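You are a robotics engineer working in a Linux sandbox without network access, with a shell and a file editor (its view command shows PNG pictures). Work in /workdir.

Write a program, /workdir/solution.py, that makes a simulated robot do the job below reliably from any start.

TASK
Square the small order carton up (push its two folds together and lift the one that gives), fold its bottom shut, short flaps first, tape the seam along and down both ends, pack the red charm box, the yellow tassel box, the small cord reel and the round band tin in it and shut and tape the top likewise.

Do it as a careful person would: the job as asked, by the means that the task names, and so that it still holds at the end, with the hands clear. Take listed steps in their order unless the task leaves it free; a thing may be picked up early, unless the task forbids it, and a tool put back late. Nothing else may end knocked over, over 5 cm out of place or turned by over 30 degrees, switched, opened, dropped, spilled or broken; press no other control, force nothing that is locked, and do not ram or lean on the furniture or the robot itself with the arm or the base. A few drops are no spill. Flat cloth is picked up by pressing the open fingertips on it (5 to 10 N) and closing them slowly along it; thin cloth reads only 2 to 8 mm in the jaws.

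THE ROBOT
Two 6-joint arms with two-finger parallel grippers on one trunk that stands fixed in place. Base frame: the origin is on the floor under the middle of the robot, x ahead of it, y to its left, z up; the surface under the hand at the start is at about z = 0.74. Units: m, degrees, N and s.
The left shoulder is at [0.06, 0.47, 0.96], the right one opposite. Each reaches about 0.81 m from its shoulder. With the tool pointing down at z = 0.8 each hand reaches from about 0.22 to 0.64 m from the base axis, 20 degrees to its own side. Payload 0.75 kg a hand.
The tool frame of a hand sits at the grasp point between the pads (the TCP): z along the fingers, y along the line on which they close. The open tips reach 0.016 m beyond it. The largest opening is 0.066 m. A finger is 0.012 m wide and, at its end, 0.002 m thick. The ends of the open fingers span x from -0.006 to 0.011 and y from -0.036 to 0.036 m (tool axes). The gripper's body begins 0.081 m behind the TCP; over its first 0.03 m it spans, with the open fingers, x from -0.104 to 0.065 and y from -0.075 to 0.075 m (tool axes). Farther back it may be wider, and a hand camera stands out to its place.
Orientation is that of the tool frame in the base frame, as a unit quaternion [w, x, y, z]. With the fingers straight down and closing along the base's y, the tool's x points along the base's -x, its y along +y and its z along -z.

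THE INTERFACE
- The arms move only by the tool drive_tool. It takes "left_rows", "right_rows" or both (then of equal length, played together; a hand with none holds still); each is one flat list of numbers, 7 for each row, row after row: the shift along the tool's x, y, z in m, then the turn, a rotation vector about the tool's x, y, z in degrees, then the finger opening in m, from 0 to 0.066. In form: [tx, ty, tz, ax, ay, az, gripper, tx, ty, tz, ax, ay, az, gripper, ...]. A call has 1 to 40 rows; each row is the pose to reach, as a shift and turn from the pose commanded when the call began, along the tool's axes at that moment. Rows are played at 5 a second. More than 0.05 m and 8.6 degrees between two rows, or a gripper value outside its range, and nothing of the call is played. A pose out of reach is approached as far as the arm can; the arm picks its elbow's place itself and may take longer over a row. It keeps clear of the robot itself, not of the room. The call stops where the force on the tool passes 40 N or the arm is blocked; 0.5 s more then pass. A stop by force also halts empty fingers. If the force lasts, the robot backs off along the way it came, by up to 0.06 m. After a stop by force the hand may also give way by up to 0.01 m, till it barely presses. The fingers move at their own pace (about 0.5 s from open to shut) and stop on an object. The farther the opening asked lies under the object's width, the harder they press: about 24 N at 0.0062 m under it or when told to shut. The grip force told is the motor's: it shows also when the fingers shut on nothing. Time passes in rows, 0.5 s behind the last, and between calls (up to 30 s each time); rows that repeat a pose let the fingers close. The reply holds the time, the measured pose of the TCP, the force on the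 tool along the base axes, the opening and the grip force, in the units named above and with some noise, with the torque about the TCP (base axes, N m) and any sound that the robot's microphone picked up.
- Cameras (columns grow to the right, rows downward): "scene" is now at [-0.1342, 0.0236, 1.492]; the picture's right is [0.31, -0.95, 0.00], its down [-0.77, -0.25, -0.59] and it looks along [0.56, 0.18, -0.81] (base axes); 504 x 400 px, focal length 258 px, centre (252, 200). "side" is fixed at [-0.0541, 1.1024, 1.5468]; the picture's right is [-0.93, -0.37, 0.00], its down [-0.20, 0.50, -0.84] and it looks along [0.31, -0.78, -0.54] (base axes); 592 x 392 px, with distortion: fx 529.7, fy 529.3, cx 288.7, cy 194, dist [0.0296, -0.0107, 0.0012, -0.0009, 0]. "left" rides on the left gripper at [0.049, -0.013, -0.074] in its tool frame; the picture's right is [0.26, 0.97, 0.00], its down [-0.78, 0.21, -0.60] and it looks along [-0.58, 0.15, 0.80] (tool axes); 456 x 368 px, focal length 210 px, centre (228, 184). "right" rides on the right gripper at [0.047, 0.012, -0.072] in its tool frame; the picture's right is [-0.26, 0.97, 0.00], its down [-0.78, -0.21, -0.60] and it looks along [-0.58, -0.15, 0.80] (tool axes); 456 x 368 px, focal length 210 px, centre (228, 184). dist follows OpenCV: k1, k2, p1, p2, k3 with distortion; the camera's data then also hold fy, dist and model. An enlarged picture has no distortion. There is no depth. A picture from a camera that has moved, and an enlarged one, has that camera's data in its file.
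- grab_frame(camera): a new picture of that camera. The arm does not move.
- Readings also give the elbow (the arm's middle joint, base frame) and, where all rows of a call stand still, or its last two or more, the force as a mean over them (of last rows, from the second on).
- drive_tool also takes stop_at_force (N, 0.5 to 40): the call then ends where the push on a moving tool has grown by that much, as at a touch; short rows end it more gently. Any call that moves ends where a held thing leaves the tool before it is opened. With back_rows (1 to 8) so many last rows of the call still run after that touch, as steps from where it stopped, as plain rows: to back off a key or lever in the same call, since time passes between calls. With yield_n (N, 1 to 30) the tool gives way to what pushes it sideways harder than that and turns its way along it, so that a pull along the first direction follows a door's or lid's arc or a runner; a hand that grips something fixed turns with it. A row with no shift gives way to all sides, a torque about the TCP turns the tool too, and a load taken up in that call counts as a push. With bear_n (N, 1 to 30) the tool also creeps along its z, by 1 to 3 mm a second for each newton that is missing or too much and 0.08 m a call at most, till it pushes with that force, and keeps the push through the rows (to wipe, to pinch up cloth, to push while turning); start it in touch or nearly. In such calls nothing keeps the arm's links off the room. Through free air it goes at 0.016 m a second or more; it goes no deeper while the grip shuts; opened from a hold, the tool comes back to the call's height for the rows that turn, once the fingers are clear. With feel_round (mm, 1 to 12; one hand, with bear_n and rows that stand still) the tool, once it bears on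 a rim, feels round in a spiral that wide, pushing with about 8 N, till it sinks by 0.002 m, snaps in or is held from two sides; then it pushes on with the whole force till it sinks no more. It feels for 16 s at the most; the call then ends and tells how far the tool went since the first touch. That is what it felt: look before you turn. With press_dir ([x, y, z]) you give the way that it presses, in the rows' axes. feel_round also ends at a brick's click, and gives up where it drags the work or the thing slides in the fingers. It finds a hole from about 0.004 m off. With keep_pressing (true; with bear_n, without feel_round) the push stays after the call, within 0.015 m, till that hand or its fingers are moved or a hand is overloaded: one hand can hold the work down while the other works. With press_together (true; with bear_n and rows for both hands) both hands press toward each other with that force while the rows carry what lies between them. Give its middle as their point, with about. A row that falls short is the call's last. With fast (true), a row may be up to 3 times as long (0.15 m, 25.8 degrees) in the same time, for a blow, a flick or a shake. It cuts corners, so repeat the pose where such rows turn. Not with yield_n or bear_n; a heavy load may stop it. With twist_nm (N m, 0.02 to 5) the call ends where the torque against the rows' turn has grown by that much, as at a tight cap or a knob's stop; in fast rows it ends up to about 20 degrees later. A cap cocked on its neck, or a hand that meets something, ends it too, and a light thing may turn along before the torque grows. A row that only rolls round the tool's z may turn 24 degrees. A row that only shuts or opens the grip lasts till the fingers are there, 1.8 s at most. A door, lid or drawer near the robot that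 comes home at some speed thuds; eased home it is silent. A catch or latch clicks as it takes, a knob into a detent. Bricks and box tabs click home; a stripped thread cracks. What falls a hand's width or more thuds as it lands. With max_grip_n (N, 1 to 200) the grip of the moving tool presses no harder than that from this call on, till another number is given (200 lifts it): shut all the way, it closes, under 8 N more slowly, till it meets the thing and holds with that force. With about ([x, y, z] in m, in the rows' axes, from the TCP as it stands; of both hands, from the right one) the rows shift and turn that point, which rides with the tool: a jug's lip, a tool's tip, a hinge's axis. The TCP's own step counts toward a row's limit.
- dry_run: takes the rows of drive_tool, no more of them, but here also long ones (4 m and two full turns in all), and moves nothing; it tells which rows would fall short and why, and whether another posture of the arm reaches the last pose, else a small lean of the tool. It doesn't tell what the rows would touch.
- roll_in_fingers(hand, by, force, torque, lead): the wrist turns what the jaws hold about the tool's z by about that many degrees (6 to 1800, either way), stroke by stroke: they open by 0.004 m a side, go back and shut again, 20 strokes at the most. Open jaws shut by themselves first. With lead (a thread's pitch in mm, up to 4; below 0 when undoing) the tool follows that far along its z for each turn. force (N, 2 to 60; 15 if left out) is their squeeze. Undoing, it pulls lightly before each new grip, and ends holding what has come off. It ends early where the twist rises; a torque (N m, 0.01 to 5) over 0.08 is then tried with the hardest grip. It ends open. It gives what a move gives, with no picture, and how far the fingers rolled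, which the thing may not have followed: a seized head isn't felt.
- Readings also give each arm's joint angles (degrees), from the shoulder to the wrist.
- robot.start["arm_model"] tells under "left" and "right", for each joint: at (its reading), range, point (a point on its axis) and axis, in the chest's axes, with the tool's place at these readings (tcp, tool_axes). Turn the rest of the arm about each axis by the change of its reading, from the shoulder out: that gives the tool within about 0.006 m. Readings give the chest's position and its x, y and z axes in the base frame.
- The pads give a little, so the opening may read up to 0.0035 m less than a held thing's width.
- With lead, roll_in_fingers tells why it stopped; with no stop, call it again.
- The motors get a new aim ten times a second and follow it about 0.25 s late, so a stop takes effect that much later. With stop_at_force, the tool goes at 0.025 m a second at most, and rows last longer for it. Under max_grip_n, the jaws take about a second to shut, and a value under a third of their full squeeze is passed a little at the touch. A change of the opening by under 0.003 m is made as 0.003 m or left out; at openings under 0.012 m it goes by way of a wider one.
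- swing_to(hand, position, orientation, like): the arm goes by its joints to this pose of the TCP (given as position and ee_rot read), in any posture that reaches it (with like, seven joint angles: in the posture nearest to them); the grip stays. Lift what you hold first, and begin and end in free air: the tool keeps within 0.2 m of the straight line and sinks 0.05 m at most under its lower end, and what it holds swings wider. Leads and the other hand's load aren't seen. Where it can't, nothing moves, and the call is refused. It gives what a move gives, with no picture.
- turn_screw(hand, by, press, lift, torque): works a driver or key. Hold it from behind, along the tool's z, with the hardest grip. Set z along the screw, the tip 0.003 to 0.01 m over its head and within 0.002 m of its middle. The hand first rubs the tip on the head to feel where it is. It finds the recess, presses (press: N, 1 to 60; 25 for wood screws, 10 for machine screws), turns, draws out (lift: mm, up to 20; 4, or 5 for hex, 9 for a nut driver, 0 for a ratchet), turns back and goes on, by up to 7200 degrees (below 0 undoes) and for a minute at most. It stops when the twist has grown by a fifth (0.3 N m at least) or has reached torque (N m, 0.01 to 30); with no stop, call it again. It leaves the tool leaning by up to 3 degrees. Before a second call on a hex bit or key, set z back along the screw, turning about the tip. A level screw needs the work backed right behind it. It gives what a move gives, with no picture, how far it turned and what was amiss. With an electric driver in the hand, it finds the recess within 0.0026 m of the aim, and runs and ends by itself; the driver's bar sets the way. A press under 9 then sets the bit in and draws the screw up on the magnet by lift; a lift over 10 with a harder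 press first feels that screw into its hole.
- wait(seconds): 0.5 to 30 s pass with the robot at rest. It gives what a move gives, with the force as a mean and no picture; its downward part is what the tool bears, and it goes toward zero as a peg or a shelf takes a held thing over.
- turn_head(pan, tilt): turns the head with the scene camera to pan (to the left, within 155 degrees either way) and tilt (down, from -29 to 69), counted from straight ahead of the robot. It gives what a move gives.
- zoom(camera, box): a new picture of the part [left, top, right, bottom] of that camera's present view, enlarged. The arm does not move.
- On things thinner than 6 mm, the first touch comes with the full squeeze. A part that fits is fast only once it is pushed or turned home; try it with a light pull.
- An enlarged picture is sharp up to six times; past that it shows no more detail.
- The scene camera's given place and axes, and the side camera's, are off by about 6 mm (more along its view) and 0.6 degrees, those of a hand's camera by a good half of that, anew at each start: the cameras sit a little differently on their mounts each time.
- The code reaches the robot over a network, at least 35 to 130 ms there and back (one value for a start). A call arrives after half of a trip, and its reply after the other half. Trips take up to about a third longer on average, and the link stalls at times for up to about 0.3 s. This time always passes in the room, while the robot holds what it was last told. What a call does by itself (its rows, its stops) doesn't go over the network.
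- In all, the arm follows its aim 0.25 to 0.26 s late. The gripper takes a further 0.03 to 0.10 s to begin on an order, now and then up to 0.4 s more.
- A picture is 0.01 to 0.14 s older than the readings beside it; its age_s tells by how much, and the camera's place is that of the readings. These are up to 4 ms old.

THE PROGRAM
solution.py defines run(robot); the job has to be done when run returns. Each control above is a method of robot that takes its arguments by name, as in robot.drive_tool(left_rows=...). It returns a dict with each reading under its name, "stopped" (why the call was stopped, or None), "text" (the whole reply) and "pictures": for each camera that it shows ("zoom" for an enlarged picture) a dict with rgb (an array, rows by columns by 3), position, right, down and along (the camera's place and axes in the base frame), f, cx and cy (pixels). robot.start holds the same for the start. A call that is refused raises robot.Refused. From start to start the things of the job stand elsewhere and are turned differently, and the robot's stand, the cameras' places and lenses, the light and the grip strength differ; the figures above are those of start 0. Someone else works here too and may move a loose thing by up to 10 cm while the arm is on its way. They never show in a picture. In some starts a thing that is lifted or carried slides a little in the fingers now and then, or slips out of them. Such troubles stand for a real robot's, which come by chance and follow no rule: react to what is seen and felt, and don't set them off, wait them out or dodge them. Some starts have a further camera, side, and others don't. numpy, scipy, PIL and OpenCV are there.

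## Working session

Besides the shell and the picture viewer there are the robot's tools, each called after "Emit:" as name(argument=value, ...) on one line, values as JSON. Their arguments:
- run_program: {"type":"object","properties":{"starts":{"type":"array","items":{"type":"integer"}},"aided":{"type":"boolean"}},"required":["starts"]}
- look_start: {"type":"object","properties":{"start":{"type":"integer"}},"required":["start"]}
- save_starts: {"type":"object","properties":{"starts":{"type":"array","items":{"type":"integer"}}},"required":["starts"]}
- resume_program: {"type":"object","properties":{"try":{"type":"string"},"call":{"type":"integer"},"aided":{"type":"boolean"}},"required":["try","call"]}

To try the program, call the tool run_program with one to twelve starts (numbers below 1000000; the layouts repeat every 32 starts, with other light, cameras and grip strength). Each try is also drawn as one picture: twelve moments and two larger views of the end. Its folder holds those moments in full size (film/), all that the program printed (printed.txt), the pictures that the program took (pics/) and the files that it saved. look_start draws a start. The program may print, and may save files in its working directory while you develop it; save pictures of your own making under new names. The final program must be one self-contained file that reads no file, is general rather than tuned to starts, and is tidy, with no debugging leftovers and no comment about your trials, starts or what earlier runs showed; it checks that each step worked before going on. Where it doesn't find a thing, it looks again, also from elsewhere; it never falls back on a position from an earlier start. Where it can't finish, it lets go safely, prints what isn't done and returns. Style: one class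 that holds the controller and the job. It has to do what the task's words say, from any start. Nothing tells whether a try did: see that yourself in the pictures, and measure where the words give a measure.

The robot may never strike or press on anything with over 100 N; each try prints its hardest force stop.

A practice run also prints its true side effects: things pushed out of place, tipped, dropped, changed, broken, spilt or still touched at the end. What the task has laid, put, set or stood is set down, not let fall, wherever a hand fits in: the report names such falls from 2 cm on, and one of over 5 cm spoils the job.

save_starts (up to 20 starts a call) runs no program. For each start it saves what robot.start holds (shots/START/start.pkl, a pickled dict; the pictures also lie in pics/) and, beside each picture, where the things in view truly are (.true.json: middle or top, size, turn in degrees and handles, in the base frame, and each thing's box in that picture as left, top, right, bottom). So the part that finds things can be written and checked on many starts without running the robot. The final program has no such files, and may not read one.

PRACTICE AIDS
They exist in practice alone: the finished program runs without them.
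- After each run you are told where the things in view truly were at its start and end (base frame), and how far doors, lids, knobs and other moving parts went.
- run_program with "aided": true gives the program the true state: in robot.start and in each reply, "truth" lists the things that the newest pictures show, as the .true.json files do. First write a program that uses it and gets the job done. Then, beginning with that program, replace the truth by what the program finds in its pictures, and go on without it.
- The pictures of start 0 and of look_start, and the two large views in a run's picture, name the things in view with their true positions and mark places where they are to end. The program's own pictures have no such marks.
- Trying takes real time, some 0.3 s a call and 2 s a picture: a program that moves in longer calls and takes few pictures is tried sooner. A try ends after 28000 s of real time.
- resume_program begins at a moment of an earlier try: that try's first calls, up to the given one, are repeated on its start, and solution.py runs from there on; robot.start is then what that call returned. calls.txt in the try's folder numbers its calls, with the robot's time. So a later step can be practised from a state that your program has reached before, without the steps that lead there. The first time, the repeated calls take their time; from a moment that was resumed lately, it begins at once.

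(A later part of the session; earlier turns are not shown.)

Emit:
run_program(starts=[4,5,7,8,9,10,11,12,14,30], aided=true)

```text
start 4: the program ran to its end; ended at 139 s after 148 calls; force stops 2, the hardest at 46 N; side effects: order cord is still touched; picture: runs/088_start4/film.png
truly, at the start (base frame, m): red charm box middle [0.31, 0.366, 0.758], turned 0.0 degrees; small order carton inside top [0.259, 0.149, 0.828], turned -82.0 degrees; yellow tassel box middle [0.541, 0.374, 0.756], turned -102.0 degrees; small cord reel middle [0.362, -0.2, 0.759], turned 77.0 degrees; round band tin middle [0.509, -0.179, 0.755], turned -79.0 degrees; small order carton back wall middle [0.325, -0.014, 0.752], turned to 178.0 degrees (shut 90.0, open 0.0); small order carton back bottom flap middle [0.232, -0.026, 0.752], turned to 0.0 degrees (shut 90.0, open 0.0); small order carton right wall middle [0.33, -0.049, 0.745], turned to 2.0 degrees (shut 90.0, open 0.0); small order carton right bottom flap middle [0.241, -0.061, 0.745], turned to -0.0 degrees (shut 90.0, open 0.0); small order carton left wall middle [0.298, 0.189, 0.749], turned to 2.0 degrees (shut 90.0, open 0.0); small order carton left top flap middle [0.387, 0.201, 0.749], turned to 0.0 degrees (shut 90.0, open 0.0); small order carton back top flap middle [0.418, -0.001, 0.752], turned to 0.0 degrees (shut 90.0, open 0.0); small order carton right top flap middle [0.419, -0.037, 0.745], turned to -0.0 degrees (shut 90.0, open 0.0); small order carton left bottom flap middle [0.209, 0.177, 0.749], turned to 0.0 degrees (shut 90.0, open 0.0); small order carton front top flap middle [0.396, 0.167, 0.742], turned to 0.0 degrees (shut 90.0, open 0.0); small order carton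 front bottom flap middle [0.21, 0.142, 0.742], turned to 0.0 degrees (shut 90.0, open 0.0)
truly, at the end (base frame, m): red charm box middle [0.31, 0.366, 0.758], turned 0.0 degrees; small order carton inside top [0.259, 0.149, 0.828], turned -82.0 degrees; yellow tassel box middle [0.541, 0.374, 0.756], turned -102.0 degrees; small cord reel middle [0.333, -0.433, 1.103], turned -40.0 degrees; round band tin middle [0.563, -0.22, 0.755], turned -128.0 degrees; red tape gun middle [0.436, -0.407, 0.769], turned 0.0 degrees; small order carton left top flap middle [0.387, 0.201, 0.749], turned to 0.0 degrees (shut 90.0, open 0.0); small order carton left wall middle [0.298, 0.189, 0.749], turned to 2.0 degrees (shut 90.0, open 0.0)
truly, parts that move: small order carton back wall turns from 90 (shut) to 0 (open) degrees: 178 at the start, 178 to 178 on the way, 178 at the end; small order carton back bottom flap turns from 90 (shut) to 0 (open) degrees: 0 at the start, 0 to 0 on the way, 0 at the end; small order carton right wall turns from 90 (shut) to 0 (open) degrees: 2 at the start, 2 to 2 on the way, 2 at the end; small order carton right bottom flap turns from 90 (shut) to 0 (open) degrees: -0 at the start, -0 to -0 on the way, -0 at the end; small order carton left wall turns from 90 (shut) to 0 (open) degrees: 2 at the start, 2 to 2 on the way, 2 at the end; small order carton left top flap turns from 90 (shut) to 0 (open) degrees: 0 at the start, 0 to 0 on the way, 0 at the end; small order carton back top flap turns from 90 (shut) to 0 (open) degrees: 0 at the start, 0 to 0 on the way, 0 at the end; small order carton right top flap turns from 90 (shut) to 0 (open) degrees: -0 at the start, -0 to -0 on the way, -0 at the end

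start 5: the program ran to its end; ended at 1032 s after 575 calls; force stops 0; side effects: none; picture: runs/088_start5/film.png
truly, at the start (base frame, m): red charm box middle [0.51, 0.212, 0.758], turned 163.0 degrees; small order carton inside top [0.387, 0.035, 0.828], turned -90.0 degrees; yellow tassel box middle [0.428, 0.364, 0.756], turned 176.0 degrees; small cord reel middle [0.357, -0.335, 0.759], turned -90.0 degrees; round band tin middle [0.553, -0.308, 0.755], turned -155.0 degrees; small order carton left bottom flap middle [0.342, 0.07, 0.749], turned to 0.0 degrees (shut 90.0, open 0.0); small order carton back bottom flap middle [0.338, -0.135, 0.752], turned to 0.0 degrees (shut 90.0, open 0.0); small order carton left wall middle [0.432, 0.07, 0.749], turned to 2.0 degrees (shut 90.0, open 0.0); small order carton right bottom flap middle [0.342, -0.17, 0.745], turned to -0.0 degrees (shut 90.0, open 0.0); small order carton front bottom flap middle [0.338, 0.035, 0.742], turned to 0.0 degrees (shut 90.0, open 0.0); small order carton back wall middle [0.432, -0.135, 0.752], turned to 178.0 degrees (shut 90.0, open 0.0); small order carton left top flap middle [0.522, 0.07, 0.749], turned to 0.0 degrees (shut 90.0, open 0.0); small order carton right wall middle [0.432, -0.17, 0.745], turned to 2.0 degrees (shut 90.0, open 0.0); small order carton front top flap middle [0.526, 0.035, 0.742], turned to 0.0 degrees (shut 90.0, open 0.0); small order carton back top flap middle [0.526, -0.135, 0.752], turned to 0.0 degrees (shut 90.0, open 0.0); small order carton right top flap middle [0.522, -0.17, 0.745], turned to -0.0 degrees (shut 90.0, open 0.0)
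truly, at the end (base frame, m): small order carton middle [0.427, -0.06, 0.792], turned -39.0 degrees; red charm box middle [0.334, -0.133, 0.765], turned 144.0 degrees; small order carton inside top [0.373, -0.127, 0.748], turned -39.0 degrees; yellow tassel box middle [0.381, -0.076, 0.763], turned -40.0 degrees; small cord reel middle [0.357, -0.335, 0.759], turned -90.0 degrees; round band tin middle [0.351, -0.083, 0.797], turned 1.0 degrees; small order carton back top flap middle [0.347, -0.163, 0.843], turned to 90.1 degrees (shut 90.0, open 0.0); small order carton right top flap middle [0.435, -0.178, 0.833], turned to 98.3 degrees (shut 90.0, open 0.0); red tape gun middle [0.448, -0.426, 0.769], turned 15.0 degrees; small order carton back wall middle [0.321, -0.197, 0.792], turned to 90.8 degrees (shut 90.0, open 0.0); small order carton right wall middle [0.469, -0.204, 0.792], turned to 89.2 degrees (shut 90.0, open 0.0); small order carton front top flap middle [0.4, -0.093, 0.843], turned to 90.3 degrees (shut 90.0, open 0.0); small order carton left top flap middle [0.313, -0.079, 0.839], turned to 90.0 degrees (shut 90.0, open 0.0)
truly, parts that move: small order carton left bottom flap turns from 90 (shut) to 0 (open) degrees: 0 at the start, 0 to 156.2 on the way, 89.7 at the end; small order carton back bottom flap turns from 90 (shut) to 0 (open) degrees: 0 at the start, 0 to 90.5 on the way, 90 at the end; small order carton left wall turns from 90 (shut) to 0 (open) degrees: 2 at the start, 2 to 135 on the way, 89.2 at the end; small order carton right bottom flap turns from 90 (shut) to 0 (open) degrees: -0 at the start, -0 to 161.1 on the way, 93.7 at the end; small order carton front bottom flap turns from 90 (shut) to 0 (open) degrees: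 0 at the start, 0 to 90.4 on the way, 90 at the end; small order carton back wall turns from 90 (shut) to 0 (open) degrees: 178 at the start, 45 to 178 on the way, 90.8 at the end; small order carton left top flap turns from 90 (shut) to 0 (open) degrees: 0 at the start, 0 to 90.4 on the way, 90 at the end; small order carton right wall turns from 90 (shut) to 0 (open) degrees: 2 at the start, 2 to 135 on the way, 89.2 at the end

start 7: the program ran to its end; ended at 1114 s after 639 calls; force stops 0; side effects: none; picture: runs/088_start7/film.png
truly, at the start (base frame, m): small order carton middle [0.389, 0.004, 0.742], turned -74.0 degrees; red charm box middle [0.346, 0.265, 0.758], turned 111.0 degrees; small order carton inside top [0.347, -0.008, 0.828], turned -74.0 degrees; yellow tassel box middle [0.56, 0.217, 0.756], turned 19.0 degrees; small cord reel middle [0.323, -0.343, 0.759], turned -85.0 degrees; round band tin middle [0.443, -0.345, 0.755], turned -13.0 degrees; small order carton back bottom flap middle [0.347, -0.185, 0.752], turned to 0.0 degrees (shut 90.0, open 0.0); small order carton left wall middle [0.38, 0.038, 0.749], turned to 2.0 degrees (shut 90.0, open 0.0); small order carton left bottom flap middle [0.293, 0.013, 0.749], turned to 0.0 degrees (shut 90.0, open 0.0); small order carton back wall middle [0.437, -0.159, 0.752], turned to 178.0 degrees (shut 90.0, open 0.0); small order carton left top flap middle [0.466, 0.063, 0.749], turned to 0.0 degrees (shut 90.0, open 0.0); small order carton front bottom flap middle [0.299, -0.022, 0.742], turned to 0.0 degrees (shut 90.0, open 0.0); small order carton front top flap middle [0.479, 0.03, 0.742], turned to 0.0 degrees (shut 90.0, open 0.0); small order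 carton back top flap middle [0.527, -0.133, 0.752], turned to 0.0 degrees (shut 90.0, open 0.0); carton leaflet middle [0.71, -0.103, 0.873], turned -86.0 degrees
truly, at the end (base frame, m): small order carton middle [0.431, -0.052, 0.792], turned -40.0 degrees; red charm box middle [0.336, -0.135, 0.764], turned -40.0 degrees; small order carton inside top [0.375, -0.118, 0.748], turned -40.0 degrees; yellow tassel box middle [0.374, -0.073, 0.763], turned 138.0 degrees; small cord reel middle [0.357, -0.14, 0.8], turned -1.0 degrees; round band tin middle [0.338, -0.062, 0.794], turned 134.0 degrees; small order carton back top flap middle [0.348, -0.153, 0.843], turned to 90.2 degrees (shut 90.0, open 0.0); small order carton right top flap middle [0.435, -0.171, 0.834], turned to 96.4 degrees (shut 90.0, open 0.0); small order carton back wall middle [0.32, -0.186, 0.792], turned to 90.8 degrees (shut 90.0, open 0.0); small order carton right wall middle [0.468, -0.198, 0.792], turned to 89.2 degrees (shut 90.0, open 0.0); small order carton front top flap middle [0.403, -0.085, 0.843], turned to 90.3 degrees (shut 90.0, open 0.0); small order carton left top flap middle [0.316, -0.068, 0.839], turned to 90.0 degrees (shut 90.0, open 0.0)
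truly, parts that move: small order carton back bottom flap turns from 90 (shut) to 0 (open) degrees: 0 at the start, -3 to 90.4 on the way, 90 at the end; small order carton left wall turns from 90 (shut) to 0 (open) degrees: 2 at the start, 2 to 135 on the way, 89.2 at the end; small order carton left bottom flap turns from 90 (shut) to 0 (open) degrees: 0 at the start, 0 to 156.8 on the way, 89.7 at the end; small order carton back wall turns from 90 (shut) to 0 (open) degrees: 178 at the start, 45 to 178 on the way, 90.8 at the end; small order carton left top flap turns from 90 (shut) to 0 (open) degrees: 0 at the start, 0 to 94.2 on the way, 90 at the end; small order carton front bottom flap turns from 90 (shut) to 0 (open) degrees: 0 at the start, -3 to 90.5 on the way, 90 at the end; small order carton front top flap turns from 90 (shut) to 0 (open) degrees: 0 at the start, -4.5 to 90.3 on the way, 90.3 at the end; small order carton back top flap turns from 90 (shut) to 0 (open) degrees: 0 at the start, -76.6 to 90.3 on the way, 90.2 at the end

start 8: the program ran to its end; ended at 724 s after 411 calls; force stops 6, the hardest at 60 N; side effects: none; picture: runs/088_start8/film.png
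truly, at the start (base frame, m): small order carton middle [0.426, 0.079, 0.742], turned -89.0 degrees; red charm box middle [0.369, 0.319, 0.758], turned 68.0 degrees; small order carton inside top [0.382, 0.079, 0.828], turned -89.0 degrees; yellow tassel box middle [0.529, 0.276, 0.756], turned -175.0 degrees; small cord reel middle [0.635, -0.319, 0.759], turned -107.0 degrees; round band tin middle [0.403, -0.295, 0.755], turned -64.0 degrees; small order carton left bottom flap middle [0.336, 0.113, 0.749], turned to 0.0 degrees (shut 90.0, open 0.0); small order carton left wall middle [0.426, 0.115, 0.749], turned to 2.0 degrees (shut 90.0, open 0.0); small order carton front bottom flap middle [0.333, 0.078, 0.742], turned to 0.0 degrees (shut 90.0, open 0.0); small order carton left top flap middle [0.516, 0.116, 0.749], turned to 0.0 degrees (shut 90.0, open 0.0); small order carton back bottom flap middle [0.335, -0.092, 0.752], turned to 0.0 degrees (shut 90.0, open 0.0); small order carton right bottom flap middle [0.339, -0.127, 0.745], turned to -0.0 degrees (shut 90.0, open 0.0); small order carton front top flap middle [0.52, 0.08, 0.742], turned to 0.0 degrees (shut 90.0, open 0.0); small order carton back wall middle [0.428, -0.09, 0.752], turned to 178.0 degrees (shut 90.0, open 0.0); small order carton right wall middle [0.429, -0.126, 0.745], turned to 2.0 degrees (shut 90.0, open 0.0); small order carton back top flap middle [0.522, -0.089, 0.752], turned to 0.0 degrees (shut 90.0, open 0.0)
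truly, at the end (base frame, m): small order carton middle [0.282, 0.022, 0.876], turned -84.0 degrees; red charm box middle [0.371, 0.337, 0.758], turned 65.0 degrees; small order carton inside top [0.369, 0.031, 0.921], turned -84.0 degrees; yellow tassel box middle [0.529, 0.276, 0.756], turned -175.0 degrees; small cord reel middle [0.635, -0.319, 0.759], turned -107.0 degrees; round band tin middle [0.45, -0.302, 0.755], turned -82.0 degrees; small order carton front bottom flap middle [0.325, 0.026, 0.927], turned to 90.0 degrees (shut 90.0, open 0.0); small order carton back bottom flap middle [0.413, 0.029, 0.927], turned to 90.2 degrees (shut 90.0, open 0.0); small order carton back wall middle [0.456, 0.033, 0.876], turned to 92.2 degrees (shut 90.0, open 0.0); small order carton left bottom flap middle [0.36, 0.106, 0.922], turned to 91.6 degrees (shut 90.0, open 0.0); small order carton right bottom flap middle [0.379, -0.05, 0.923], turned to 90.0 degrees (shut 90.0, open 0.0); small order carton left wall middle [0.357, 0.149, 0.876], turned to 87.8 degrees (shut 90.0, open 0.0); small order carton back top flap middle [0.455, 0.033, 0.783], turned to 1.7 degrees (shut 90.0, open 0.0); small order carton front top flap middle [0.283, 0.022, 0.783], turned to 0.8 degrees (shut 90.0, open 0.0); small order carton right wall middle [0.382, -0.094, 0.876], turned to 87.8 degrees (shut 90.0, open 0.0); small order carton left top flap middle [0.357, 0.14, 0.787], turned to 11.9 degrees (shut 90.0, open 0.0)
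truly, parts that move: small order carton left bottom flap turns from 90 (shut) to 0 (open) degrees: 0 at the start, 0 to 156.9 on the way, 91.6 at the end; small order carton left wall turns from 90 (shut) to 0 (open) degrees: 2 at the start, 2 to 135 on the way, 87.8 at the end; small order carton front bottom flap turns from 90 (shut) to 0 (open) degrees: 0 at the start, 0 to 90.2 on the way, 90 at the end; small order carton left top flap turns from 90 (shut) to 0 (open) degrees: 0 at the start, 0 to 25.4 on the way, 11.9 at the end; small order carton back bottom flap turns from 90 (shut) to 0 (open) degrees: 0 at the start, 0 to 90.4 on the way, 90.2 at the end; small order carton right bottom flap turns from 90 (shut) to 0 (open) degrees: -0 at the start, -0 to 153.9 on the way, 90 at the end; small order carton front top flap turns from 90 (shut) to 0 (open) degrees: 0 at the start, -1.5 to 9.5 on the way, 0.8 at the end; small order carton back wall turns from 90 (shut) to 0 (open) degrees: 178 at the start, 45 to 178 on the way, 92.2 at the end

start 9: the program ran to its end; ended at 1008 s after 558 calls; force stops 0; side effects: none; picture: runs/088_start9/film.png
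truly, at the start (base frame, m): small order carton middle [0.382, 0.135, 0.742], turned -90.0 degrees; red charm box middle [0.346, 0.454, 0.758], turned -88.0 degrees; small order carton inside top [0.337, 0.135, 0.828], turned -90.0 degrees; yellow tassel box middle [0.449, 0.327, 0.756], turned 96.0 degrees; small cord reel middle [0.287, -0.217, 0.759], turned -178.0 degrees; round band tin middle [0.412, -0.203, 0.755], turned -73.0 degrees; small order carton back wall middle [0.382, -0.035, 0.752], turned to 178.0 degrees (shut 90.0, open 0.0); small order carton back bottom flap middle [0.288, -0.035, 0.752], turned to 0.0 degrees (shut 90.0, open 0.0); small order carton back top flap middle [0.476, -0.035, 0.752], turned to 0.0 degrees (shut 90.0, open 0.0); small order carton front bottom flap middle [0.288, 0.135, 0.742], turned to 0.0 degrees (shut 90.0, open 0.0); small order carton left wall middle [0.382, 0.17, 0.749], turned to 2.0 degrees (shut 90.0, open 0.0); small order carton left bottom flap middle [0.292, 0.17, 0.749], turned to 0.0 degrees (shut 90.0, open 0.0); small order carton front top flap middle [0.476, 0.135, 0.742], turned to 0.0 degrees (shut 90.0, open 0.0); small order carton left top flap middle [0.472, 0.17, 0.749], turned to 0.0 degrees (shut 90.0, open 0.0); red tape gun middle [0.411, -0.338, 0.769], turned 5.0 degrees; white yarn cone middle [0.657, 0.55, 0.807], turned 90.0 degrees
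truly, at the end (base frame, m): small order carton middle [0.437, -0.044, 0.792], turned -40.0 degrees; red charm box middle [0.338, -0.123, 0.765], turned 139.0 degrees; small order carton inside top [0.381, -0.111, 0.748], turned -40.0 degrees; yellow tassel box middle [0.384, -0.066, 0.763], turned -41.0 degrees; small cord reel middle [0.361, -0.14, 0.8], turned -132.0 degrees; round band tin middle [0.348, -0.065, 0.797], turned 94.0 degrees; red tape gun middle [0.416, -0.343, 0.769], turned -3.0 degrees; small order carton back top flap middle [0.355, -0.146, 0.843], turned to 90.2 degrees (shut 90.0, open 0.0); small order carton right top flap middle [0.442, -0.163, 0.836], turned to 94.5 degrees (shut 90.0, open 0.0); small order carton back wall middle [0.328, -0.18, 0.792], turned to 91.1 degrees (shut 90.0, open 0.0); small order carton right wall middle [0.476, -0.19, 0.792], turned to 88.9 degrees (shut 90.0, open 0.0); small order carton front top flap middle [0.409, -0.077, 0.843], turned to 90.3 degrees (shut 90.0, open 0.0); small order carton left top flap middle [0.322, -0.061, 0.839], turned to 90.0 degrees (shut 90.0, open 0.0)
truly, parts that move: small order carton back wall turns from 90 (shut) to 0 (open) degrees: 178 at the start, 45 to 178 on the way, 91.1 at the end; small order carton back bottom flap turns from 90 (shut) to 0 (open) degrees: 0 at the start, -4.3 to 90.5 on the way, 90 at the end; small order carton back top flap turns from 90 (shut) to 0 (open) degrees: 0 at the start, -77.1 to 90.4 on the way, 90.2 at the end; small order carton front bottom flap turns from 90 (shut) to 0 (open) degrees: 0 at the start, -4.2 to 90.6 on the way, 90 at the end; small order carton left wall turns from 90 (shut) to 0 (open) degrees: 2 at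 the start, 2 to 135 on the way, 88.9 at the end; small order carton left bottom flap turns from 90 (shut) to 0 (open) degrees: 0 at the start, 0 to 158.1 on the way, 89.7 at the end; small order carton front top flap turns from 90 (shut) to 0 (open) degrees: 0 at the start, -3 to 90.3 on the way, 90.3 at the end; small order carton left top flap turns from 90 (shut) to 0 (open) degrees: 0 at the start, 0 to 96.5 on the way, 90 at the end

start 10: the program ran to its end; ended at 1151 s after 690 calls; force stops 0; side effects: none; picture: runs/088_start10/film.png
truly, at the start (base frame, m): small order carton middle [0.403, -0.041, 0.742], turned -85.0 degrees; red charm box middle [0.375, 0.216, 0.758], turned 102.0 degrees; small order carton inside top [0.359, -0.045, 0.828], turned -85.0 degrees; yellow tassel box middle [0.545, 0.146, 0.756], turned 12.0 degrees; small cord reel middle [0.36, -0.381, 0.759], turned -7.0 degrees; round band tin middle [0.462, -0.375, 0.755], turned -67.0 degrees; small order carton back bottom flap middle [0.326, -0.219, 0.752], turned to 0.0 degrees (shut 90.0, open 0.0); small order carton back wall middle [0.419, -0.21, 0.752], turned to 178.0 degrees (shut 90.0, open 0.0); small order carton back top flap middle [0.513, -0.201, 0.752], turned to 0.0 degrees (shut 90.0, open 0.0); small order carton front bottom flap middle [0.31, -0.05, 0.742], turned to 0.0 degrees (shut 90.0, open 0.0); small order carton left bottom flap middle [0.31, -0.015, 0.749], turned to 0.0 degrees (shut 90.0, open 0.0); small order carton left wall middle [0.4, -0.006, 0.749], turned to 2.0 degrees (shut 90.0, open 0.0); small order carton front top flap middle [0.497, -0.032, 0.742], turned to 0.0 degrees (shut 90.0, open 0.0);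 small order carton left top flap middle [0.49, 0.002, 0.749], turned to 0.0 degrees (shut 90.0, open 0.0); red tape gun middle [0.562, -0.521, 0.769], turned 5.0 degrees; carton leaflet middle [0.781, -0.12, 0.873], turned -79.0 degrees
truly, at the end (base frame, m): small order carton middle [0.413, -0.056, 0.792], turned -34.0 degrees; red charm box middle [0.316, -0.141, 0.765], turned -37.0 degrees; small order carton inside top [0.364, -0.127, 0.748], turned -34.0 degrees; yellow tassel box middle [0.351, -0.07, 0.763], turned -37.0 degrees; small cord reel middle [0.356, -0.163, 0.799], turned 94.0 degrees; round band tin middle [0.333, -0.091, 0.797], turned 44.0 degrees; small order carton back top flap middle [0.343, -0.166, 0.843], turned to 90.2 degrees (shut 90.0, open 0.0); small order carton right top flap middle [0.431, -0.173, 0.834], turned to 96.7 degrees (shut 90.0, open 0.0); small order carton back wall middle [0.318, -0.201, 0.792], turned to 91.2 degrees (shut 90.0, open 0.0); small order carton right wall middle [0.467, -0.197, 0.792], turned to 88.8 degrees (shut 90.0, open 0.0); small order carton front top flap middle [0.389, -0.091, 0.843], turned to 90.3 degrees (shut 90.0, open 0.0); small order carton left top flap middle [0.301, -0.084, 0.839], turned to 90.1 degrees (shut 90.0, open 0.0); small order carton back bottom flap middle [0.343, -0.166, 0.742], turned to 90.0 degrees (shut 90.0, open 0.0)
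truly, parts that move: small order carton back bottom flap turns from 90 (shut) to 0 (open) degrees: 0 at the start, 0 to 90.4 on the way, 90 at the end; small order carton back wall turns from 90 (shut) to 0 (open) degrees: 178 at the start, 45 to 178 on the way, 91.2 at the end; small order carton back top flap turns from 90 (shut) to 0 (open) degrees: 0 at the start, -79.3 to 90.4 on the way, 90.2 at the end; small order carton front bottom flap turns from 90 (shut) to 0 (open) degrees: 0 at the start, 0 to 90.7 on the way, 90 at the end; small order carton left bottom flap turns from 90 (shut) to 0 (open) degrees: 0 at the start, 0 to 160.6 on the way, 89.7 at the end; small order carton left wall turns from 90 (shut) to 0 (open) degrees: 2 at the start, 2 to 135 on the way, 88.8 at the end; small order carton front top flap turns from 90 (shut) to 0 (open) degrees: 0 at the start, -7.8 to 90.3 on the way, 90.3 at the end; small order carton left top flap turns from 90 (shut) to 0 (open) degrees: 0 at the start, -1.9 to 98.3 on the way, 90.1 at the end

start 11: the program ran to its end; ended at 721 s after 431 calls; force stops 1, the hardest at 40 N; side effects: none; picture: runs/088_start11/film.png
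truly, at the start (base frame, m): small order carton middle [0.491, 0.002, 0.742], turned -112.0 degrees; red charm box middle [0.395, 0.205, 0.758], turned 5.0 degrees; small order carton inside top [0.449, 0.019, 0.828], turned -112.0 degrees; yellow tassel box middle [0.531, 0.279, 0.756], turned -41.0 degrees; small cord reel middle [0.365, -0.31, 0.759], turned 94.0 degrees; round band tin middle [0.586, -0.314, 0.755], turned 77.0 degrees; small order carton back wall middle [0.426, -0.155, 0.752], turned to 178.0 degrees (shut 90.0, open 0.0); small order carton back bottom flap middle [0.339, -0.119, 0.752], turned to 0.0 degrees (shut 90.0, open 0.0); small order carton back top flap middle [0.513, -0.19, 0.752], turned to 0.0 degrees (shut 90.0, open 0.0); small order carton left bottom flap middle [0.421, 0.069, 0.749], turned to 0.0 degrees (shut 90.0, open 0.0); small order carton front bottom flap middle [0.404, 0.038, 0.742], turned to 0.0 degrees (shut 90.0, open 0.0); small order carton left wall middle [0.504, 0.035, 0.749], turned to 2.0 degrees (shut 90.0, open 0.0); small order carton front top flap middle [0.577, -0.033, 0.742], turned to 0.0 degrees (shut 90.0, open 0.0); small order carton left top flap middle [0.587, 0.001, 0.749], turned to 0.0 degrees (shut 90.0, open 0.0); red tape gun middle [0.532, -0.528, 0.769], turned -6.0 degrees
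truly, at the end (base frame, m): small order carton middle [0.488, 0.005, 0.792], turned -88.0 degrees; red charm box middle [0.37, 0.03, 0.765], turned -87.0 degrees; small order carton inside top [0.402, 0.002, 0.748], turned -88.0 degrees; yellow tassel box middle [0.443, 0.036, 0.763], turned 93.0 degrees; small cord reel middle [0.374, -0.01, 0.8], turned 129.0 degrees; round band tin middle [0.423, 0.056, 0.794], turned 137.0 degrees; red tape gun middle [0.53, -0.523, 0.769], turned 0.0 degrees; small order carton left top flap middle [0.4, 0.091, 0.868], turned to 48.3 degrees (shut 90.0, open 0.0); small order carton right top flap middle [0.404, -0.082, 0.86], turned to 61.2 degrees (shut 90.0, open 0.0); small order carton left wall middle [0.398, 0.123, 0.792], turned to 89.4 degrees (shut 90.0, open 0.0); small order carton right wall middle [0.405, -0.12, 0.792], turned to 89.4 degrees (shut 90.0, open 0.0)
truly, parts that move: small order carton back wall turns from 90 (shut) to 0 (open) degrees: 178 at the start, 45 to 178 on the way, 90.6 at the end; small order carton back bottom flap turns from 90 (shut) to 0 (open) degrees: 0 at the start, -0.8 to 90.6 on the way, 90.2 at the end; small order carton back top flap turns from 90 (shut) to 0 (open) degrees: 0 at the start, -76.1 to 4.9 on the way, -43.9 at the end; small order carton left bottom flap turns from 90 (shut) to 0 (open) degrees: 0 at the start, 0 to 157.5 on the way, 90 at the end; small order carton front bottom flap turns from 90 (shut) to 0 (open) degrees: 0 at the start, 0 to 90.6 on the way, 90.3 at the end; small order carton left wall turns from 90 (shut) to 0 (open) degrees: 2 at the start, 2 to 135 on the way, 89.4 at the end; small order carton front top flap turns from 90 (shut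) to 0 (open) degrees: 0 at the start, -4 to 4.8 on the way, 1.2 at the end; small order carton left top flap turns from 90 (shut) to 0 (open) degrees: 0 at the start, 0 to 84.3 on the way, 48.3 at the end

start 12: the program ran to its end; ended at 1137 s after 668 calls; force stops 0; side effects: none; picture: runs/088_start12/film.png
truly, at the start (base frame, m): small order carton middle [0.361, 0.128, 0.742], turned -91.0 degrees; red charm box middle [0.498, 0.334, 0.758], turned 43.0 degrees; small order carton inside top [0.317, 0.128, 0.828], turned -91.0 degrees; yellow tassel box middle [0.292, 0.39, 0.756], turned 104.0 degrees; small cord reel middle [0.383, -0.193, 0.759], turned 51.0 degrees; round band tin middle [0.562, -0.161, 0.755], turned -62.0 degrees; small order carton back wall middle [0.36, -0.042, 0.752], turned to 178.0 degrees (shut 90.0, open 0.0); small order carton back bottom flap middle [0.266, -0.041, 0.752], turned to 0.0 degrees (shut 90.0, open 0.0); small order carton back top flap middle [0.453, -0.043, 0.752], turned to 0.0 degrees (shut 90.0, open 0.0); small order carton front bottom flap middle [0.268, 0.129, 0.742], turned to 0.0 degrees (shut 90.0, open 0.0); small order carton left wall middle [0.362, 0.163, 0.749], turned to 2.0 degrees (shut 90.0, open 0.0); small order carton front top flap middle [0.455, 0.127, 0.742], turned to 0.0 degrees (shut 90.0, open 0.0); small order carton left bottom flap middle [0.272, 0.164, 0.749], turned to 0.0 degrees (shut 90.0, open 0.0); small order carton left top flap middle [0.452, 0.162, 0.749], turned to 0.0 degrees (shut 90.0, open 0.0); red tape gun middle [0.472, -0.382, 0.769], turned -8.0 degrees
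truly, at the end (base frame, m): small order carton middle [0.433, -0.053, 0.792], turned -41.0 degrees; red charm box middle [0.338, -0.133, 0.764], turned -30.0 degrees; small order carton inside top [0.376, -0.119, 0.748], turned -41.0 degrees; yellow tassel box middle [0.385, -0.068, 0.763], turned -43.0 degrees; small cord reel middle [0.354, -0.143, 0.8], turned 107.0 degrees; round band tin middle [0.331, -0.067, 0.789], turned 45.0 degrees; small order carton back top flap middle [0.349, -0.154, 0.844], turned to 88.8 degrees (shut 90.0, open 0.0); small order carton right top flap middle [0.437, -0.172, 0.834], turned to 96.4 degrees (shut 90.0, open 0.0); red tape gun middle [0.475, -0.383, 0.769], turned -11.0 degrees; small order carton back wall middle [0.321, -0.187, 0.792], turned to 90.8 degrees (shut 90.0, open 0.0); small order carton right wall middle [0.469, -0.199, 0.792], turned to 89.2 degrees (shut 90.0, open 0.0); small order carton front top flap middle [0.404, -0.086, 0.844], turned to 89.2 degrees (shut 90.0, open 0.0); small order carton left top flap middle [0.318, -0.069, 0.839], turned to 89.7 degrees (shut 90.0, open 0.0)
truly, parts that move: small order carton back wall turns from 90 (shut) to 0 (open) degrees: 178 at the start, 45 to 178 on the way, 90.8 at the end; small order carton back bottom flap turns from 90 (shut) to 0 (open) degrees: 0 at the start, 0 to 90.4 on the way, 90 at the end; small order carton back top flap turns from 90 (shut) to 0 (open) degrees: 0 at the start, -74.5 to 88.8 on the way, 88.8 at the end; small order carton front bottom flap turns from 90 (shut) to 0 (open) degrees: 0 at the start, 0 to 90.3 on the way, 90 at the end; small order carton left wall turns from 90 (shut) to 0 (open) degrees: 2 at the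 start, 2 to 135 on the way, 89.2 at the end; small order carton front top flap turns from 90 (shut) to 0 (open) degrees: 0 at the start, -5.4 to 89.2 on the way, 89.2 at the end; small order carton left bottom flap turns from 90 (shut) to 0 (open) degrees: 0 at the start, 0 to 156.3 on the way, 89.7 at the end; small order carton left top flap turns from 90 (shut) to 0 (open) degrees: 0 at the start, 0 to 89.7 on the way, 89.7 at the end

start 14: the program ran to its end; ended at 256 s after 170 calls; force stops 2, the hardest at 52 N; side effects: order carton right bottom is still touched; picture: runs/088_start14/film.png
truly, at the start (base frame, m): small order carton middle [0.482, 0.135, 0.742], turned -90.0 degrees; red charm box middle [0.356, 0.395, 0.758], turned 78.0 degrees; small order carton inside top [0.437, 0.135, 0.828], turned -90.0 degrees; yellow tassel box middle [0.612, 0.344, 0.756], turned 61.0 degrees; small cord reel middle [0.357, -0.196, 0.759], turned 33.0 degrees; round band tin middle [0.605, -0.202, 0.755], turned 65.0 degrees; small order carton left bottom flap middle [0.392, 0.17, 0.749], turned to 0.0 degrees (shut 90.0, open 0.0); small order carton left wall middle [0.482, 0.17, 0.749], turned to 2.0 degrees (shut 90.0, open 0.0); small order carton front bottom flap middle [0.388, 0.135, 0.742], turned to 0.0 degrees (shut 90.0, open 0.0); small order carton back bottom flap middle [0.388, -0.035, 0.752], turned to 0.0 degrees (shut 90.0, open 0.0); small order carton left top flap middle [0.572, 0.17, 0.749], turned to 0.0 degrees (shut 90.0, open 0.0); small order carton back wall middle [0.482, -0.035, 0.752], turned to 178.0 degrees (shut 90.0, open 0.0); small order carton front top flap middle [0.576, 0.135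, 0.742], turned to 0.0 degrees (shut 90.0, open 0.0); small order carton back top flap middle [0.576, -0.035, 0.752], turned to 0.0 degrees (shut 90.0, open 0.0); red tape gun middle [0.511, -0.338, 0.769], turned 5.0 degrees
truly, at the end (base frame, m): small order carton middle [0.268, -0.289, 1.021], turned -71.0 degrees; red charm box middle [0.356, 0.395, 0.758], turned 78.0 degrees; small order carton inside top [0.328, -0.257, 1.091], turned -71.0 degrees; yellow tassel box middle [0.612, 0.344, 0.756], turned 61.0 degrees; small cord reel middle [0.337, -0.508, 0.759], turned -75.0 degrees; round band tin middle [0.605, -0.202, 0.755], turned 65.0 degrees; small order carton right bottom flap middle [0.355, -0.398, 1.154], turned to -7.4 degrees (shut 90.0, open 0.0); small order carton right wall middle [0.388, -0.395, 1.071], turned to 73.7 degrees (shut 90.0, open 0.0); small order carton front bottom flap middle [0.234, -0.287, 1.108], turned to -0.2 degrees (shut 90.0, open 0.0); small order carton back bottom flap middle [0.395, -0.271, 1.171], turned to 0.1 degrees (shut 90.0, open 0.0); small order carton right top flap middle [0.421, -0.397, 0.987], turned to -0.0 degrees (shut 90.0, open 0.0); small order carton back wall middle [0.429, -0.273, 1.084], turned to 106.3 degrees (shut 90.0, open 0.0); small order carton front top flap middle [0.303, -0.291, 0.933], turned to 0.0 degrees (shut 90.0, open 0.0); small order carton back top flap middle [0.464, -0.275, 0.997], turned to -0.9 degrees (shut 90.0, open 0.0); small order carton left bottom flap middle [0.277, -0.166, 1.118], turned to 1.3 degrees (shut 90.0, open 0.0); small order carton left wall middle [0.31, -0.167, 1.034], turned to 73.7 degrees (shut 90.0, open 0.0)
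truly, parts that move: small order carton left bottom flap turns from 90 (shut) to 0 (open) degrees: 0 at the start, 0 to 1.8 on the way, 1.3 at the end; small order carton left wall turns from 90 (shut) to 0 (open) degrees: 2 at the start, 2 to 135 on the way, 73.7 at the end; small order carton front bottom flap turns from 90 (shut) to 0 (open) degrees: 0 at the start, -0.2 to 1.3 on the way, -0.2 at the end; small order carton back bottom flap turns from 90 (shut) to 0 (open) degrees: 0 at the start, 0 to 0.1 on the way, 0.1 at the end; small order carton left top flap turns from 90 (shut) to 0 (open) degrees: 0 at the start, 0 to 1.1 on the way, 1.1 at the end; small order carton back wall turns from 90 (shut) to 0 (open) degrees: 178 at the start, 45 to 178 on the way, 106.3 at the end; small order carton front top flap turns from 90 (shut) to 0 (open) degrees: 0 at the start, -0.7 to 3.5 on the way, 0 at the end; small order carton back top flap turns from 90 (shut) to 0 (open) degrees: 0 at the start, -1 to 2 on the way, -0.9 at the end

start 30: the program ran to its end; ended at 1071 s after 631 calls; force stops 1, the hardest at 53 N; side effects: none; picture: runs/088_start30/film.png
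truly, at the start (base frame, m): small order carton middle [0.391, 0.121, 0.742], turned -68.0 degrees; red charm box middle [0.353, 0.405, 0.758], turned -108.0 degrees; small order carton inside top [0.35, 0.104, 0.828], turned -68.0 degrees; yellow tassel box middle [0.614, 0.361, 0.756], turned -176.0 degrees; small cord reel middle [0.335, -0.265, 0.759], turned -12.0 degrees; round band tin middle [0.638, -0.129, 0.755], turned 96.0 degrees; small order carton back bottom flap middle [0.369, -0.072, 0.752], turned to 0.0 degrees (shut 90.0, open 0.0); small order carton front bottom flap middle [0.304, 0.085, 0.742], turned to 0.0 degrees (shut 90.0, open 0.0); small order carton back wall middle [0.456, -0.036, 0.752], turned to 178.0 degrees (shut 90.0, open 0.0); small order carton left bottom flap middle [0.295, 0.119, 0.749], turned to 0.0 degrees (shut 90.0, open 0.0); small order carton left wall middle [0.378, 0.154, 0.749], turned to 2.0 degrees (shut 90.0, open 0.0); small order carton left top flap middle [0.461, 0.188, 0.749], turned to 0.0 degrees (shut 90.0, open 0.0); small order carton front top flap middle [0.478, 0.157, 0.742], turned to 0.0 degrees (shut 90.0, open 0.0); small order carton back top flap middle [0.543, 0.0, 0.752], turned to 0.0 degrees (shut 90.0, open 0.0)
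truly, at the end (base frame, m): small order carton middle [0.44, -0.056, 0.792], turned -41.0 degrees; red charm box middle [0.343, -0.135, 0.764], turned 140.0 degrees; small order carton inside top [0.383, -0.121, 0.748], turned -41.0 degrees; yellow tassel box middle [0.388, -0.071, 0.763], turned 134.0 degrees; small cord reel middle [0.367, -0.15, 0.8], turned 124.0 degrees; round band tin middle [0.344, -0.069, 0.792], turned -160.0 degrees; small order carton back top flap middle [0.357, -0.157, 0.843], turned to 90.2 degrees (shut 90.0, open 0.0); small order carton right top flap middle [0.444, -0.175, 0.835], turned to 96.1 degrees (shut 90.0, open 0.0); small order carton back wall middle [0.329, -0.189, 0.792], turned to 91.1 degrees (shut 90.0, open 0.0); small order carton right wall middle [0.477, -0.202, 0.792], turned to 88.9 degrees (shut 90.0, open 0.0); small order carton front top flap middle [0.412, -0.088, 0.843], turned to 90.3 degrees (shut 90.0, open 0.0); red tape gun middle [0.543, -0.335, 0.769], turned 1.0 degrees; small order carton left top flap middle [0.325, -0.071, 0.839], turned to 90.0 degrees (shut 90.0, open 0.0)
truly, parts that move: small order carton back bottom flap turns from 90 (shut) to 0 (open) degrees: 0 at the start, 0 to 90.4 on the way, 90 at the end; small order carton front bottom flap turns from 90 (shut) to 0 (open) degrees: 0 at the start, 0 to 90.7 on the way, 90 at the end; small order carton back wall turns from 90 (shut) to 0 (open) degrees: 178 at the start, 45 to 178 on the way, 91.1 at the end; small order carton left bottom flap turns from 90 (shut) to 0 (open) degrees: 0 at the start, 0 to 156.5 on the way, 89.7 at the end; small order carton left wall turns from 90 (shut) to 0 (open) degrees: 2 at the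 start, 2 to 135 on the way, 88.9 at the end; small order carton left top flap turns from 90 (shut) to 0 (open) degrees: 0 at the start, 0 to 97.3 on the way, 90 at the end; small order carton front top flap turns from 90 (shut) to 0 (open) degrees: 0 at the start, -3.4 to 90.3 on the way, 90.3 at the end; small order carton back top flap turns from 90 (shut) to 0 (open) degrees: 0 at the start, -75 to 90.4 on the way, 90.2 at the end
```

```bash
cd /workdir && python3 tools/sum.py 088 | sed -E 's/<[0-9]+@[0-9]+ [0-9]+ [0-9]% E\([^>]*>//g; s/!TROUBLE the/!/; s/ 9:N-4.,w..//' | cut -c1-260
```

```text
088_start10 edge 0.28 at ac ab 2:w81 3:w90 4:L98,R98,w88 6:F53,L98,N53,R97,w88  <10@346 [348] thing tas BAD23% > <10@346 [349] thing tas BAD30% > <10@346 [353] thing tas BAD39% > <10@346 [356] thing tas BAD40% > <10@346 [359] thing tas BAD32% > 
  10@346 ! yellow tassel box is not to be found  <10@346 [364] thing tas BAD25% > <10@346 [365] thing tas BAD40% > <10@346 [368] thing tas BAD41% > <10@346 [371] thing tas BAD42% > <10@346 [374] thing tas BAD27% > 
  10@346 ! yellow tassel box is not to be found       14:L53,N-46,R97,w88 
  16@517 ! far flap did not fold 16:F52,L88,N52,R97,w89 END 17@592 inside  tassel(44,48,-80) charm(36,-31,-78) band(50,21,-46) t6 cord(-8,-27,-43)
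088_start11 edge 0.28 ac ac 2:w80 3:w92 4:L98,R98,w88 6:F54,L95,N53,R97,w90 
  14@410 STOP 419 in row 4 (right hand): limit at 40 N  r4,16,21 F0,-2,6 <14@410 423 BAD12% E(32,0,3) wall89 L48 R61 d(-32,-2) yaw92 | [90, -43, -1]> <14@410 424 BAD12% E(32,0,3) wall89 L48 R61 d(-32,-2) yaw92 | [90, -43, -1]> 
  14@410 ! carton does not stand as it should <14@410 425 BAD12% E(32,0,3) wall89 L48 R61 d(-32,-2) yaw92 | [90, -43, -1]> <14@410 426 BAD12% E(32,0,3) wall89 L48 R61 d(-32,-2) yaw92 | [90, -44, -1]> 
  14@410 ! carton does not stand as it should <14@410 427 BAD12% E(32,0,3) wall89 L48 R61 d(-32,-2) yaw92 | [90, -43, -1]> <14@410 428 BAD12% E(32,0,3) wall89 L48 R61 d(-32,-2) yaw92 | [90, -43, -1]> 
  14@410 ! carton does not stand as it should <14@410 429 BAD12% E(32,0,3) wall89 L48 R61 d(-32,-2) yaw92 | [90, -43, -1]> <14@410 430 BAD12% E(32,0,3) wall89 L48 R61 d(-32,-2) yaw92 | [90, -44, -1]> 
  14@410 ! carton does not stand as it should 
  14@410 FAILED RuntimeError('dev stop') ['attempt:641', 'note:1508'] END 14@410 inside  tassel(34,45,-79) charm(30,-28,-78) band(54,25,-49) cord(-10,-26,-43)
088_start12 <0@0 [24] thing tas BAD28% > <0@0 [27] thing tas BAD27% > <0@0 [30] thing tas BAD26% > <0@0 [33] thing tas BAD33% > 
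  0@0 ! yellow tassel box is not to be found <0@0 [57] thing tas BAD30% > <0@0 [60] thing tas BAD29% > <0@0 [63] thing tas BAD26% > edge 0.23 ab ac 2:w77  3:w90 4:L96,R97,w91 6:F53,L95,N48,R96,w88 
  7@235 ! tape gun is not in the hand 14:L44,N-43,R97,w88 16:F36,L87,N47,R96,w89 
  17@555 ! tape gun is not in the hand END 17@555 inside  tassel(25,44,-80) charm(21,-33,-78) band(64,16,-50) t25 cord(2,-31,-42)
088_start14 edge 0.28 ac 2:w85 
  3@92 ! hands do not hold the carton by its ends  3:w101  
  4@109 STOP 137 in row 4 (right hand): limit at 44 N  r1,11,22 F0,0,1 
  4@109 STOP 150 in row 2 (right hand): limit at 52 N  r5,11,22 F0,-1,3  <4@109 157 BAD18% E(151,16,-80)  R-4 F-0 F0 L1 d(-42,146) yaw170 z977 t146 | [117, -1, 0]> 
  4@109 ! hands do not hold the carton by its ends <4@109 166 BAD32% E(153,129,-19) wall74 R-7 N-0 N0 L1 pitch-37 d(-187,-72) yaw109 z1020 t70 | [105, 3, -3]> <4@109 167 BAD32% E(153,129,-19) wall74 R-7 N-0 N0 L1 pitch-37 d(-187,-72) yaw109 z1020 t70 | [104, 0
  4@109 ! carton does not stand as it should <4@109 168 BAD32% E(153,129,-19) wall74 R-7 N-0 N0 L1 pitch-36 d(-187,-72) yaw109 z1020 t70 | [104, 4, -3]> <4@109 169 BAD32% E(153,129,-19) wall74 R-7 N-0 N0 L1 pitch-36 d(-187,-72) yaw109 z1020 t70 | [104, 0, -1]>
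  4@109 ! carton does not stand as it should 
  4@109 FAILED RuntimeError('dev stop') ['attempt:641', 'note:1508'] END 4@109 
088_start30 edge 0.23 ac 
  2@59 ! fold did not give 
  2@59 ! fold did not give 
  2@59 ! fold did not give 2:w82 3:w94 4:L96,R96,w88 6:F53,L96,N53,R96,w88   
  11@384 ! red charm box is not in the hand <11@384 [402] thing cha BAD100% > 
  11@384 STOP 410 in row 6 (left hand): limit at 53 N  l0,1,25 F-2,-1,6 14:L48,N-43,R96,w88  16:F52,L88,N50,R96,w89 END 17@560 inside  tassel(32,42,-80) charm(25,-34,-78) band(66,20,-49) t12 cord(-3,-31,-43)
088_start4 edge 0.22 ab ac 
  1@37 ! small cord reel is not in the hand <1@37 [80] thing cor BAD100% > ac 
  1@37 STOP 92 in row 7 (right hand): limit at 46 N  r3,8,37 F0,1,2 ac 
  1@37 STOP 111 in row 1 (right hand): limit at 40 N  r2,-4,-5 F-1,0,-1 <1@37 [118] thing cor BAD100% > <1@37 [119] thing cor BAD100% > <1@37 [122] thing cor BAD100% > <1@37 [125] thing cor BAD100% > <1@37 [128] thing cor BAD100% > 
  1@37 ! small cord reel is not to be found <1@37 [135] thing cor BAD100% > <1@37 [136] thing cor BAD100% > <1@37 [139] thing cor BAD100% > <1@37 [142] thing cor BAD100% > <1@37 [145] thing cor BAD100% > 
  1@37 ! small cord reel is not to be found 
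  1@37 FAILED RuntimeError('dev stop') ['attempt:641', 'note:1508'] END 1@37 
088_start5 edge 0.23 ac 2:w71  3:w91 4:L95,R98,w88 6:F51,L94,N53,R97,w88 
  13@389 ! right hand cannot reach its place 14:L46,N-42,R99,w88 16:F48,L88,N46,R98,w89 END 17@483 inside  tassel(28,47,-80) charm(29,-26,-78) band(49,22,-46) t6 cord(-369,-88,-84)
088_start7 edge 0.23 ab 2:w80 3:w93 4:L99,R99,w88 6:F52,L94,N53,R96,w88      14:L47,N-44,R97,w88   16:F50,L88,N46,R96,w89  
  17@472 ! tape gun is not in the hand END 17@472 inside  tassel(33,34,-80) charm(23,-38,-78) band(69,18,-49) cord(3,-30,-42)
088_start8 edge 0.23 ab 2:w78 3:w91 4:L96,R94,w88 6:F53,L95,N52,R93,w88 
  8@264 STOP 296 in row 12 (left hand): limit at 46 N  l-1,1,11 F2,-1,-2   
  8@264 ! hands do not hold the carton by its ends     
  8@264 ! hands do not hold the carton by its ends       
  9@374 STOP 378 in row 7 (left hand): limit at 58 N  l-19,-1,62 F-4,2,-0   
  9@374 STOP 386 in row 7 (left hand): limit at 60 N  l-20,0,62 F-4,2,0   
  9@374 STOP 394 in row 7 (left hand): limit at 60 N  l-19,-1,62 F-3,2,3   
  9@374 STOP 402 in row 7 (left hand): limit at 60 N  l-18,-2,62 F-2,3,1   
  9@374 STOP 410 in row 7 (left hand): limit at 58 N  l-17,-1,63 F-3,2,-1 
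  9@374 FAILED RuntimeError('dev stop') ['attempt:641', 'note:1508'] END 9@374 
088_start9 edge 0.22 at ab ac 2:w80 3:w94 4:L102,R102,w88 6:F53,L96,N53,R97,w88 14:L47,N-44,R95,w88 16:F52,L88,N51,R94,w89 END 17@485 inside  tassel(25,37,-80) charm(27,-36,-78) band(55,15,-45) t6 cord(-2,-35,-43)
```

```bash
cd /workdir
cat > tools/st.sh <<'E'
#!/bin/bash
# st.sh run_start step [lines]
awk -v s="$2" '/^## /{p=($2==s)} p' runs/$1/log.txt | grep -vE "thing .* [0-9]% " | sed -E 's/-0([,)])/0\1/g; s/ g[0-9]+//g; s/ [LRNF]-?[01]\b//g; s/\|[0-9]+\]/]/; s/ +/ /g' | cut -c1-${4:-130} | sed -n "${3:-1,20}p"
E
chmod +x tools/st.sh; tools/st.sh 088_start5 13; tools/st.sh 088_start4 1 5,18 100; tools/st.sh 088_start8 8 1,22
```

```text
## 13 pack the small cord reel @389
[390] thing cor 14% E(257,1111,0)
!TROUBLE the right hand cannot reach its place
[391] carton 4% E(-4,-3,1) wall88 N-43 d(3,3) yaw93 z792 t90 | [89, -43, -1]
 taped [37]
 inside tassel(28,47,-80) y0 t3 charm(29,-26,-78) y4 t3 band(49,22,-46) y40 t6 cord(-369,-88,-84) y-4 t0 wall88 N-43 d(4,3) yaw93 
[60] aside cord [0.364,-0.202,0.759] [0.42,-0.5,0.759]: item-tcp(-28,197,367) t0
[69] at cord: R e(1,3,0) F(-1,-1,2) item-tcp(10,-2,4) t0
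[72] gripped cord: R e(2,3,1) F(-1,-1,0) item-tcp(10,-2,4) t0
 route 51,15,127,-59,23,92 28,-11,124,-35,56,80 6,9,137,-68,22,103
 STOP 74 in row 6 (right hand): the held thing left the tool r-7,165,111,0,0
!TROUBLE the small cord reel is not in the hand
[76] carton 1% E(-1,2,0) wall2 | [4, 0, 0]
[80] thing cor BAD100% 
[83] aside cord [0.409,-0.291,0.759] [0.42,-0.5,0.759]: item-tcp(-75,110,362) t0 thud
 STOP 92 in row 7 (right hand): limit at 46 N r3,8,37,1,2
!TROUBLE stopped in row 7 (right hand): the force on the tool passed its limit at 46 N (the reading
[95] carton 1% E(-1,2,0) wall2 | [4, 0, 0]
[100] aside cord [0.404,-0.286,0.759] [0.42,-0.5,0.759]: item-tcp(-63,121,364) t0
[110] at cord: R e(1,17,9) F(-8,19,31) item-tcp(22,1,11) t0
## 8 turn the carton over @264
[267] carton 2% E(-1,0,0) wall88 R93 L95 N90 F90 d(2,-1) yaw143 z876 t90 | [91, 90, 90]
[271] clamped : L e(-4,2,-3) F(-10,12,2) R e(3,-4,0) F(13,-5,-1) | wall88 R93 L95 N90 F90 d(6,-7) yaw144 z876 t90 l<5,-4,28> r<-11
[273] clamped : L e(-4,-1,-3) F(-5,0,2) R e(4,-8,5) F(4,-9,0) | wall88 R93 L95 N90 F90 pitch-6 d(17,18) yaw144 z879 t90 l<5,-4,28>
[275] clamped : L e(-7,1,-3) F(-6,15,2) R e(9,-13,3) F(7,-10,1) | wall88 R93 L95 N90 F90 pitch-6 d(-5,-5) yaw102 z879 t90 l<12,-10
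[278] carton 3% E(-2,1,-1) wall88 R93 L95 F90 N90 d(0,-7) yaw100 z876 t90 | [91, 90, 90]
[283] carton 3% E(-3,2,-1) wall88 R93 L95 F90 N90 d(2,-1) yaw100 z876 t90 | [91, 90, 90]
[287] clamped : L e(-3,0,-3) F(-5,16,1) R e(0,0,0) F(3,-15,0) | wall88 L95 R93 N90 F90 d(4,-1) yaw102 z877 t90 l<4,-2,30> r<-5,7,2
[289] clamped : L e(-3,0,-1) F(-2,14,1) R e(0,-1,-1) F(4,-13,-3) | wall88 L95 R93 N90 F90 pitch5 d(3,0) yaw102 z908 t90 l<3,-1,29>
[291] clamped : L e(-4,-3,1) F(0,8,-3) R e(-2,-3,-3) F(2,-10,-3) | wall88 L95 R93 N90 F90 pitch6 d(121,35) yaw103 z987 t91 l<1,0,2
[293] clamped : L e(-4,-1,3) F(0,10,-1) R e(1,-3,1) F(2,-11,-2) | wall88 L94 R92 N90 N90 pitch-8 d(121,78) yaw99 z876 t2 l<0,-4,36
[295] clamped : L e(-8,-6,-1) F(-4,12,0) R e(1,-5,0) F(4,-10,-3) | wall88 L92 R92 F90 N90 pitch10 d(99,187) yaw92 z914 t89 l<0,3,3
 STOP 296 in row 12 (left hand): limit at 46 N l-1,1,11 F2,-1,-2
!TROUBLE stopped in row 12 (left hand): the force on the tool passed its limit at 46 N (the reading
[300] carton 3% E(-5,-171,1) wall88 d(108,198) yaw93 z792 t90 | [89, 89, 89]
[303] carton 3% E(-5,-170,2) wall88 L92 R91 N90 d(1,171) yaw93 z792 t90 | [89, 90, 90]
[306] clamped : L e(-6,-7,2) F(-2,4,1) R e(-8,10,4) F(-3,-5,0) | wall88 L92 R91 N90 d(2,169) yaw93 z792 t90 l<-7,-18,117> r<3,-13,
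[308] clamped : L e(-7,-8,2) F(-2,5,1) R e(-9,17,3) F(2,0,-1) | wall88 L92 R91 N90 d(-108,170) yaw92 z792 t90 l<-22,-34,117> r<-2,
!TROUBLE the hands do not hold the carton by its ends
[312] carton 3% E(-5,-170,0) d(-106,168) yaw91 z792 t90 | [89, 90, 92]
[315] carton 3% E(-5,-171,0) wall88 L92 R90 N90 d(4,170) yaw91 z792 t90 | [90, 90, 90]
[320] clamped : L e(-13,-7,-3) F(-3,5,1) R e(-7,10,2) F(-2,-4,1) | wall88 L92 R90 N90 d(6,169) yaw90 z792 t90 l<-12,-26,111> r<-1,
```

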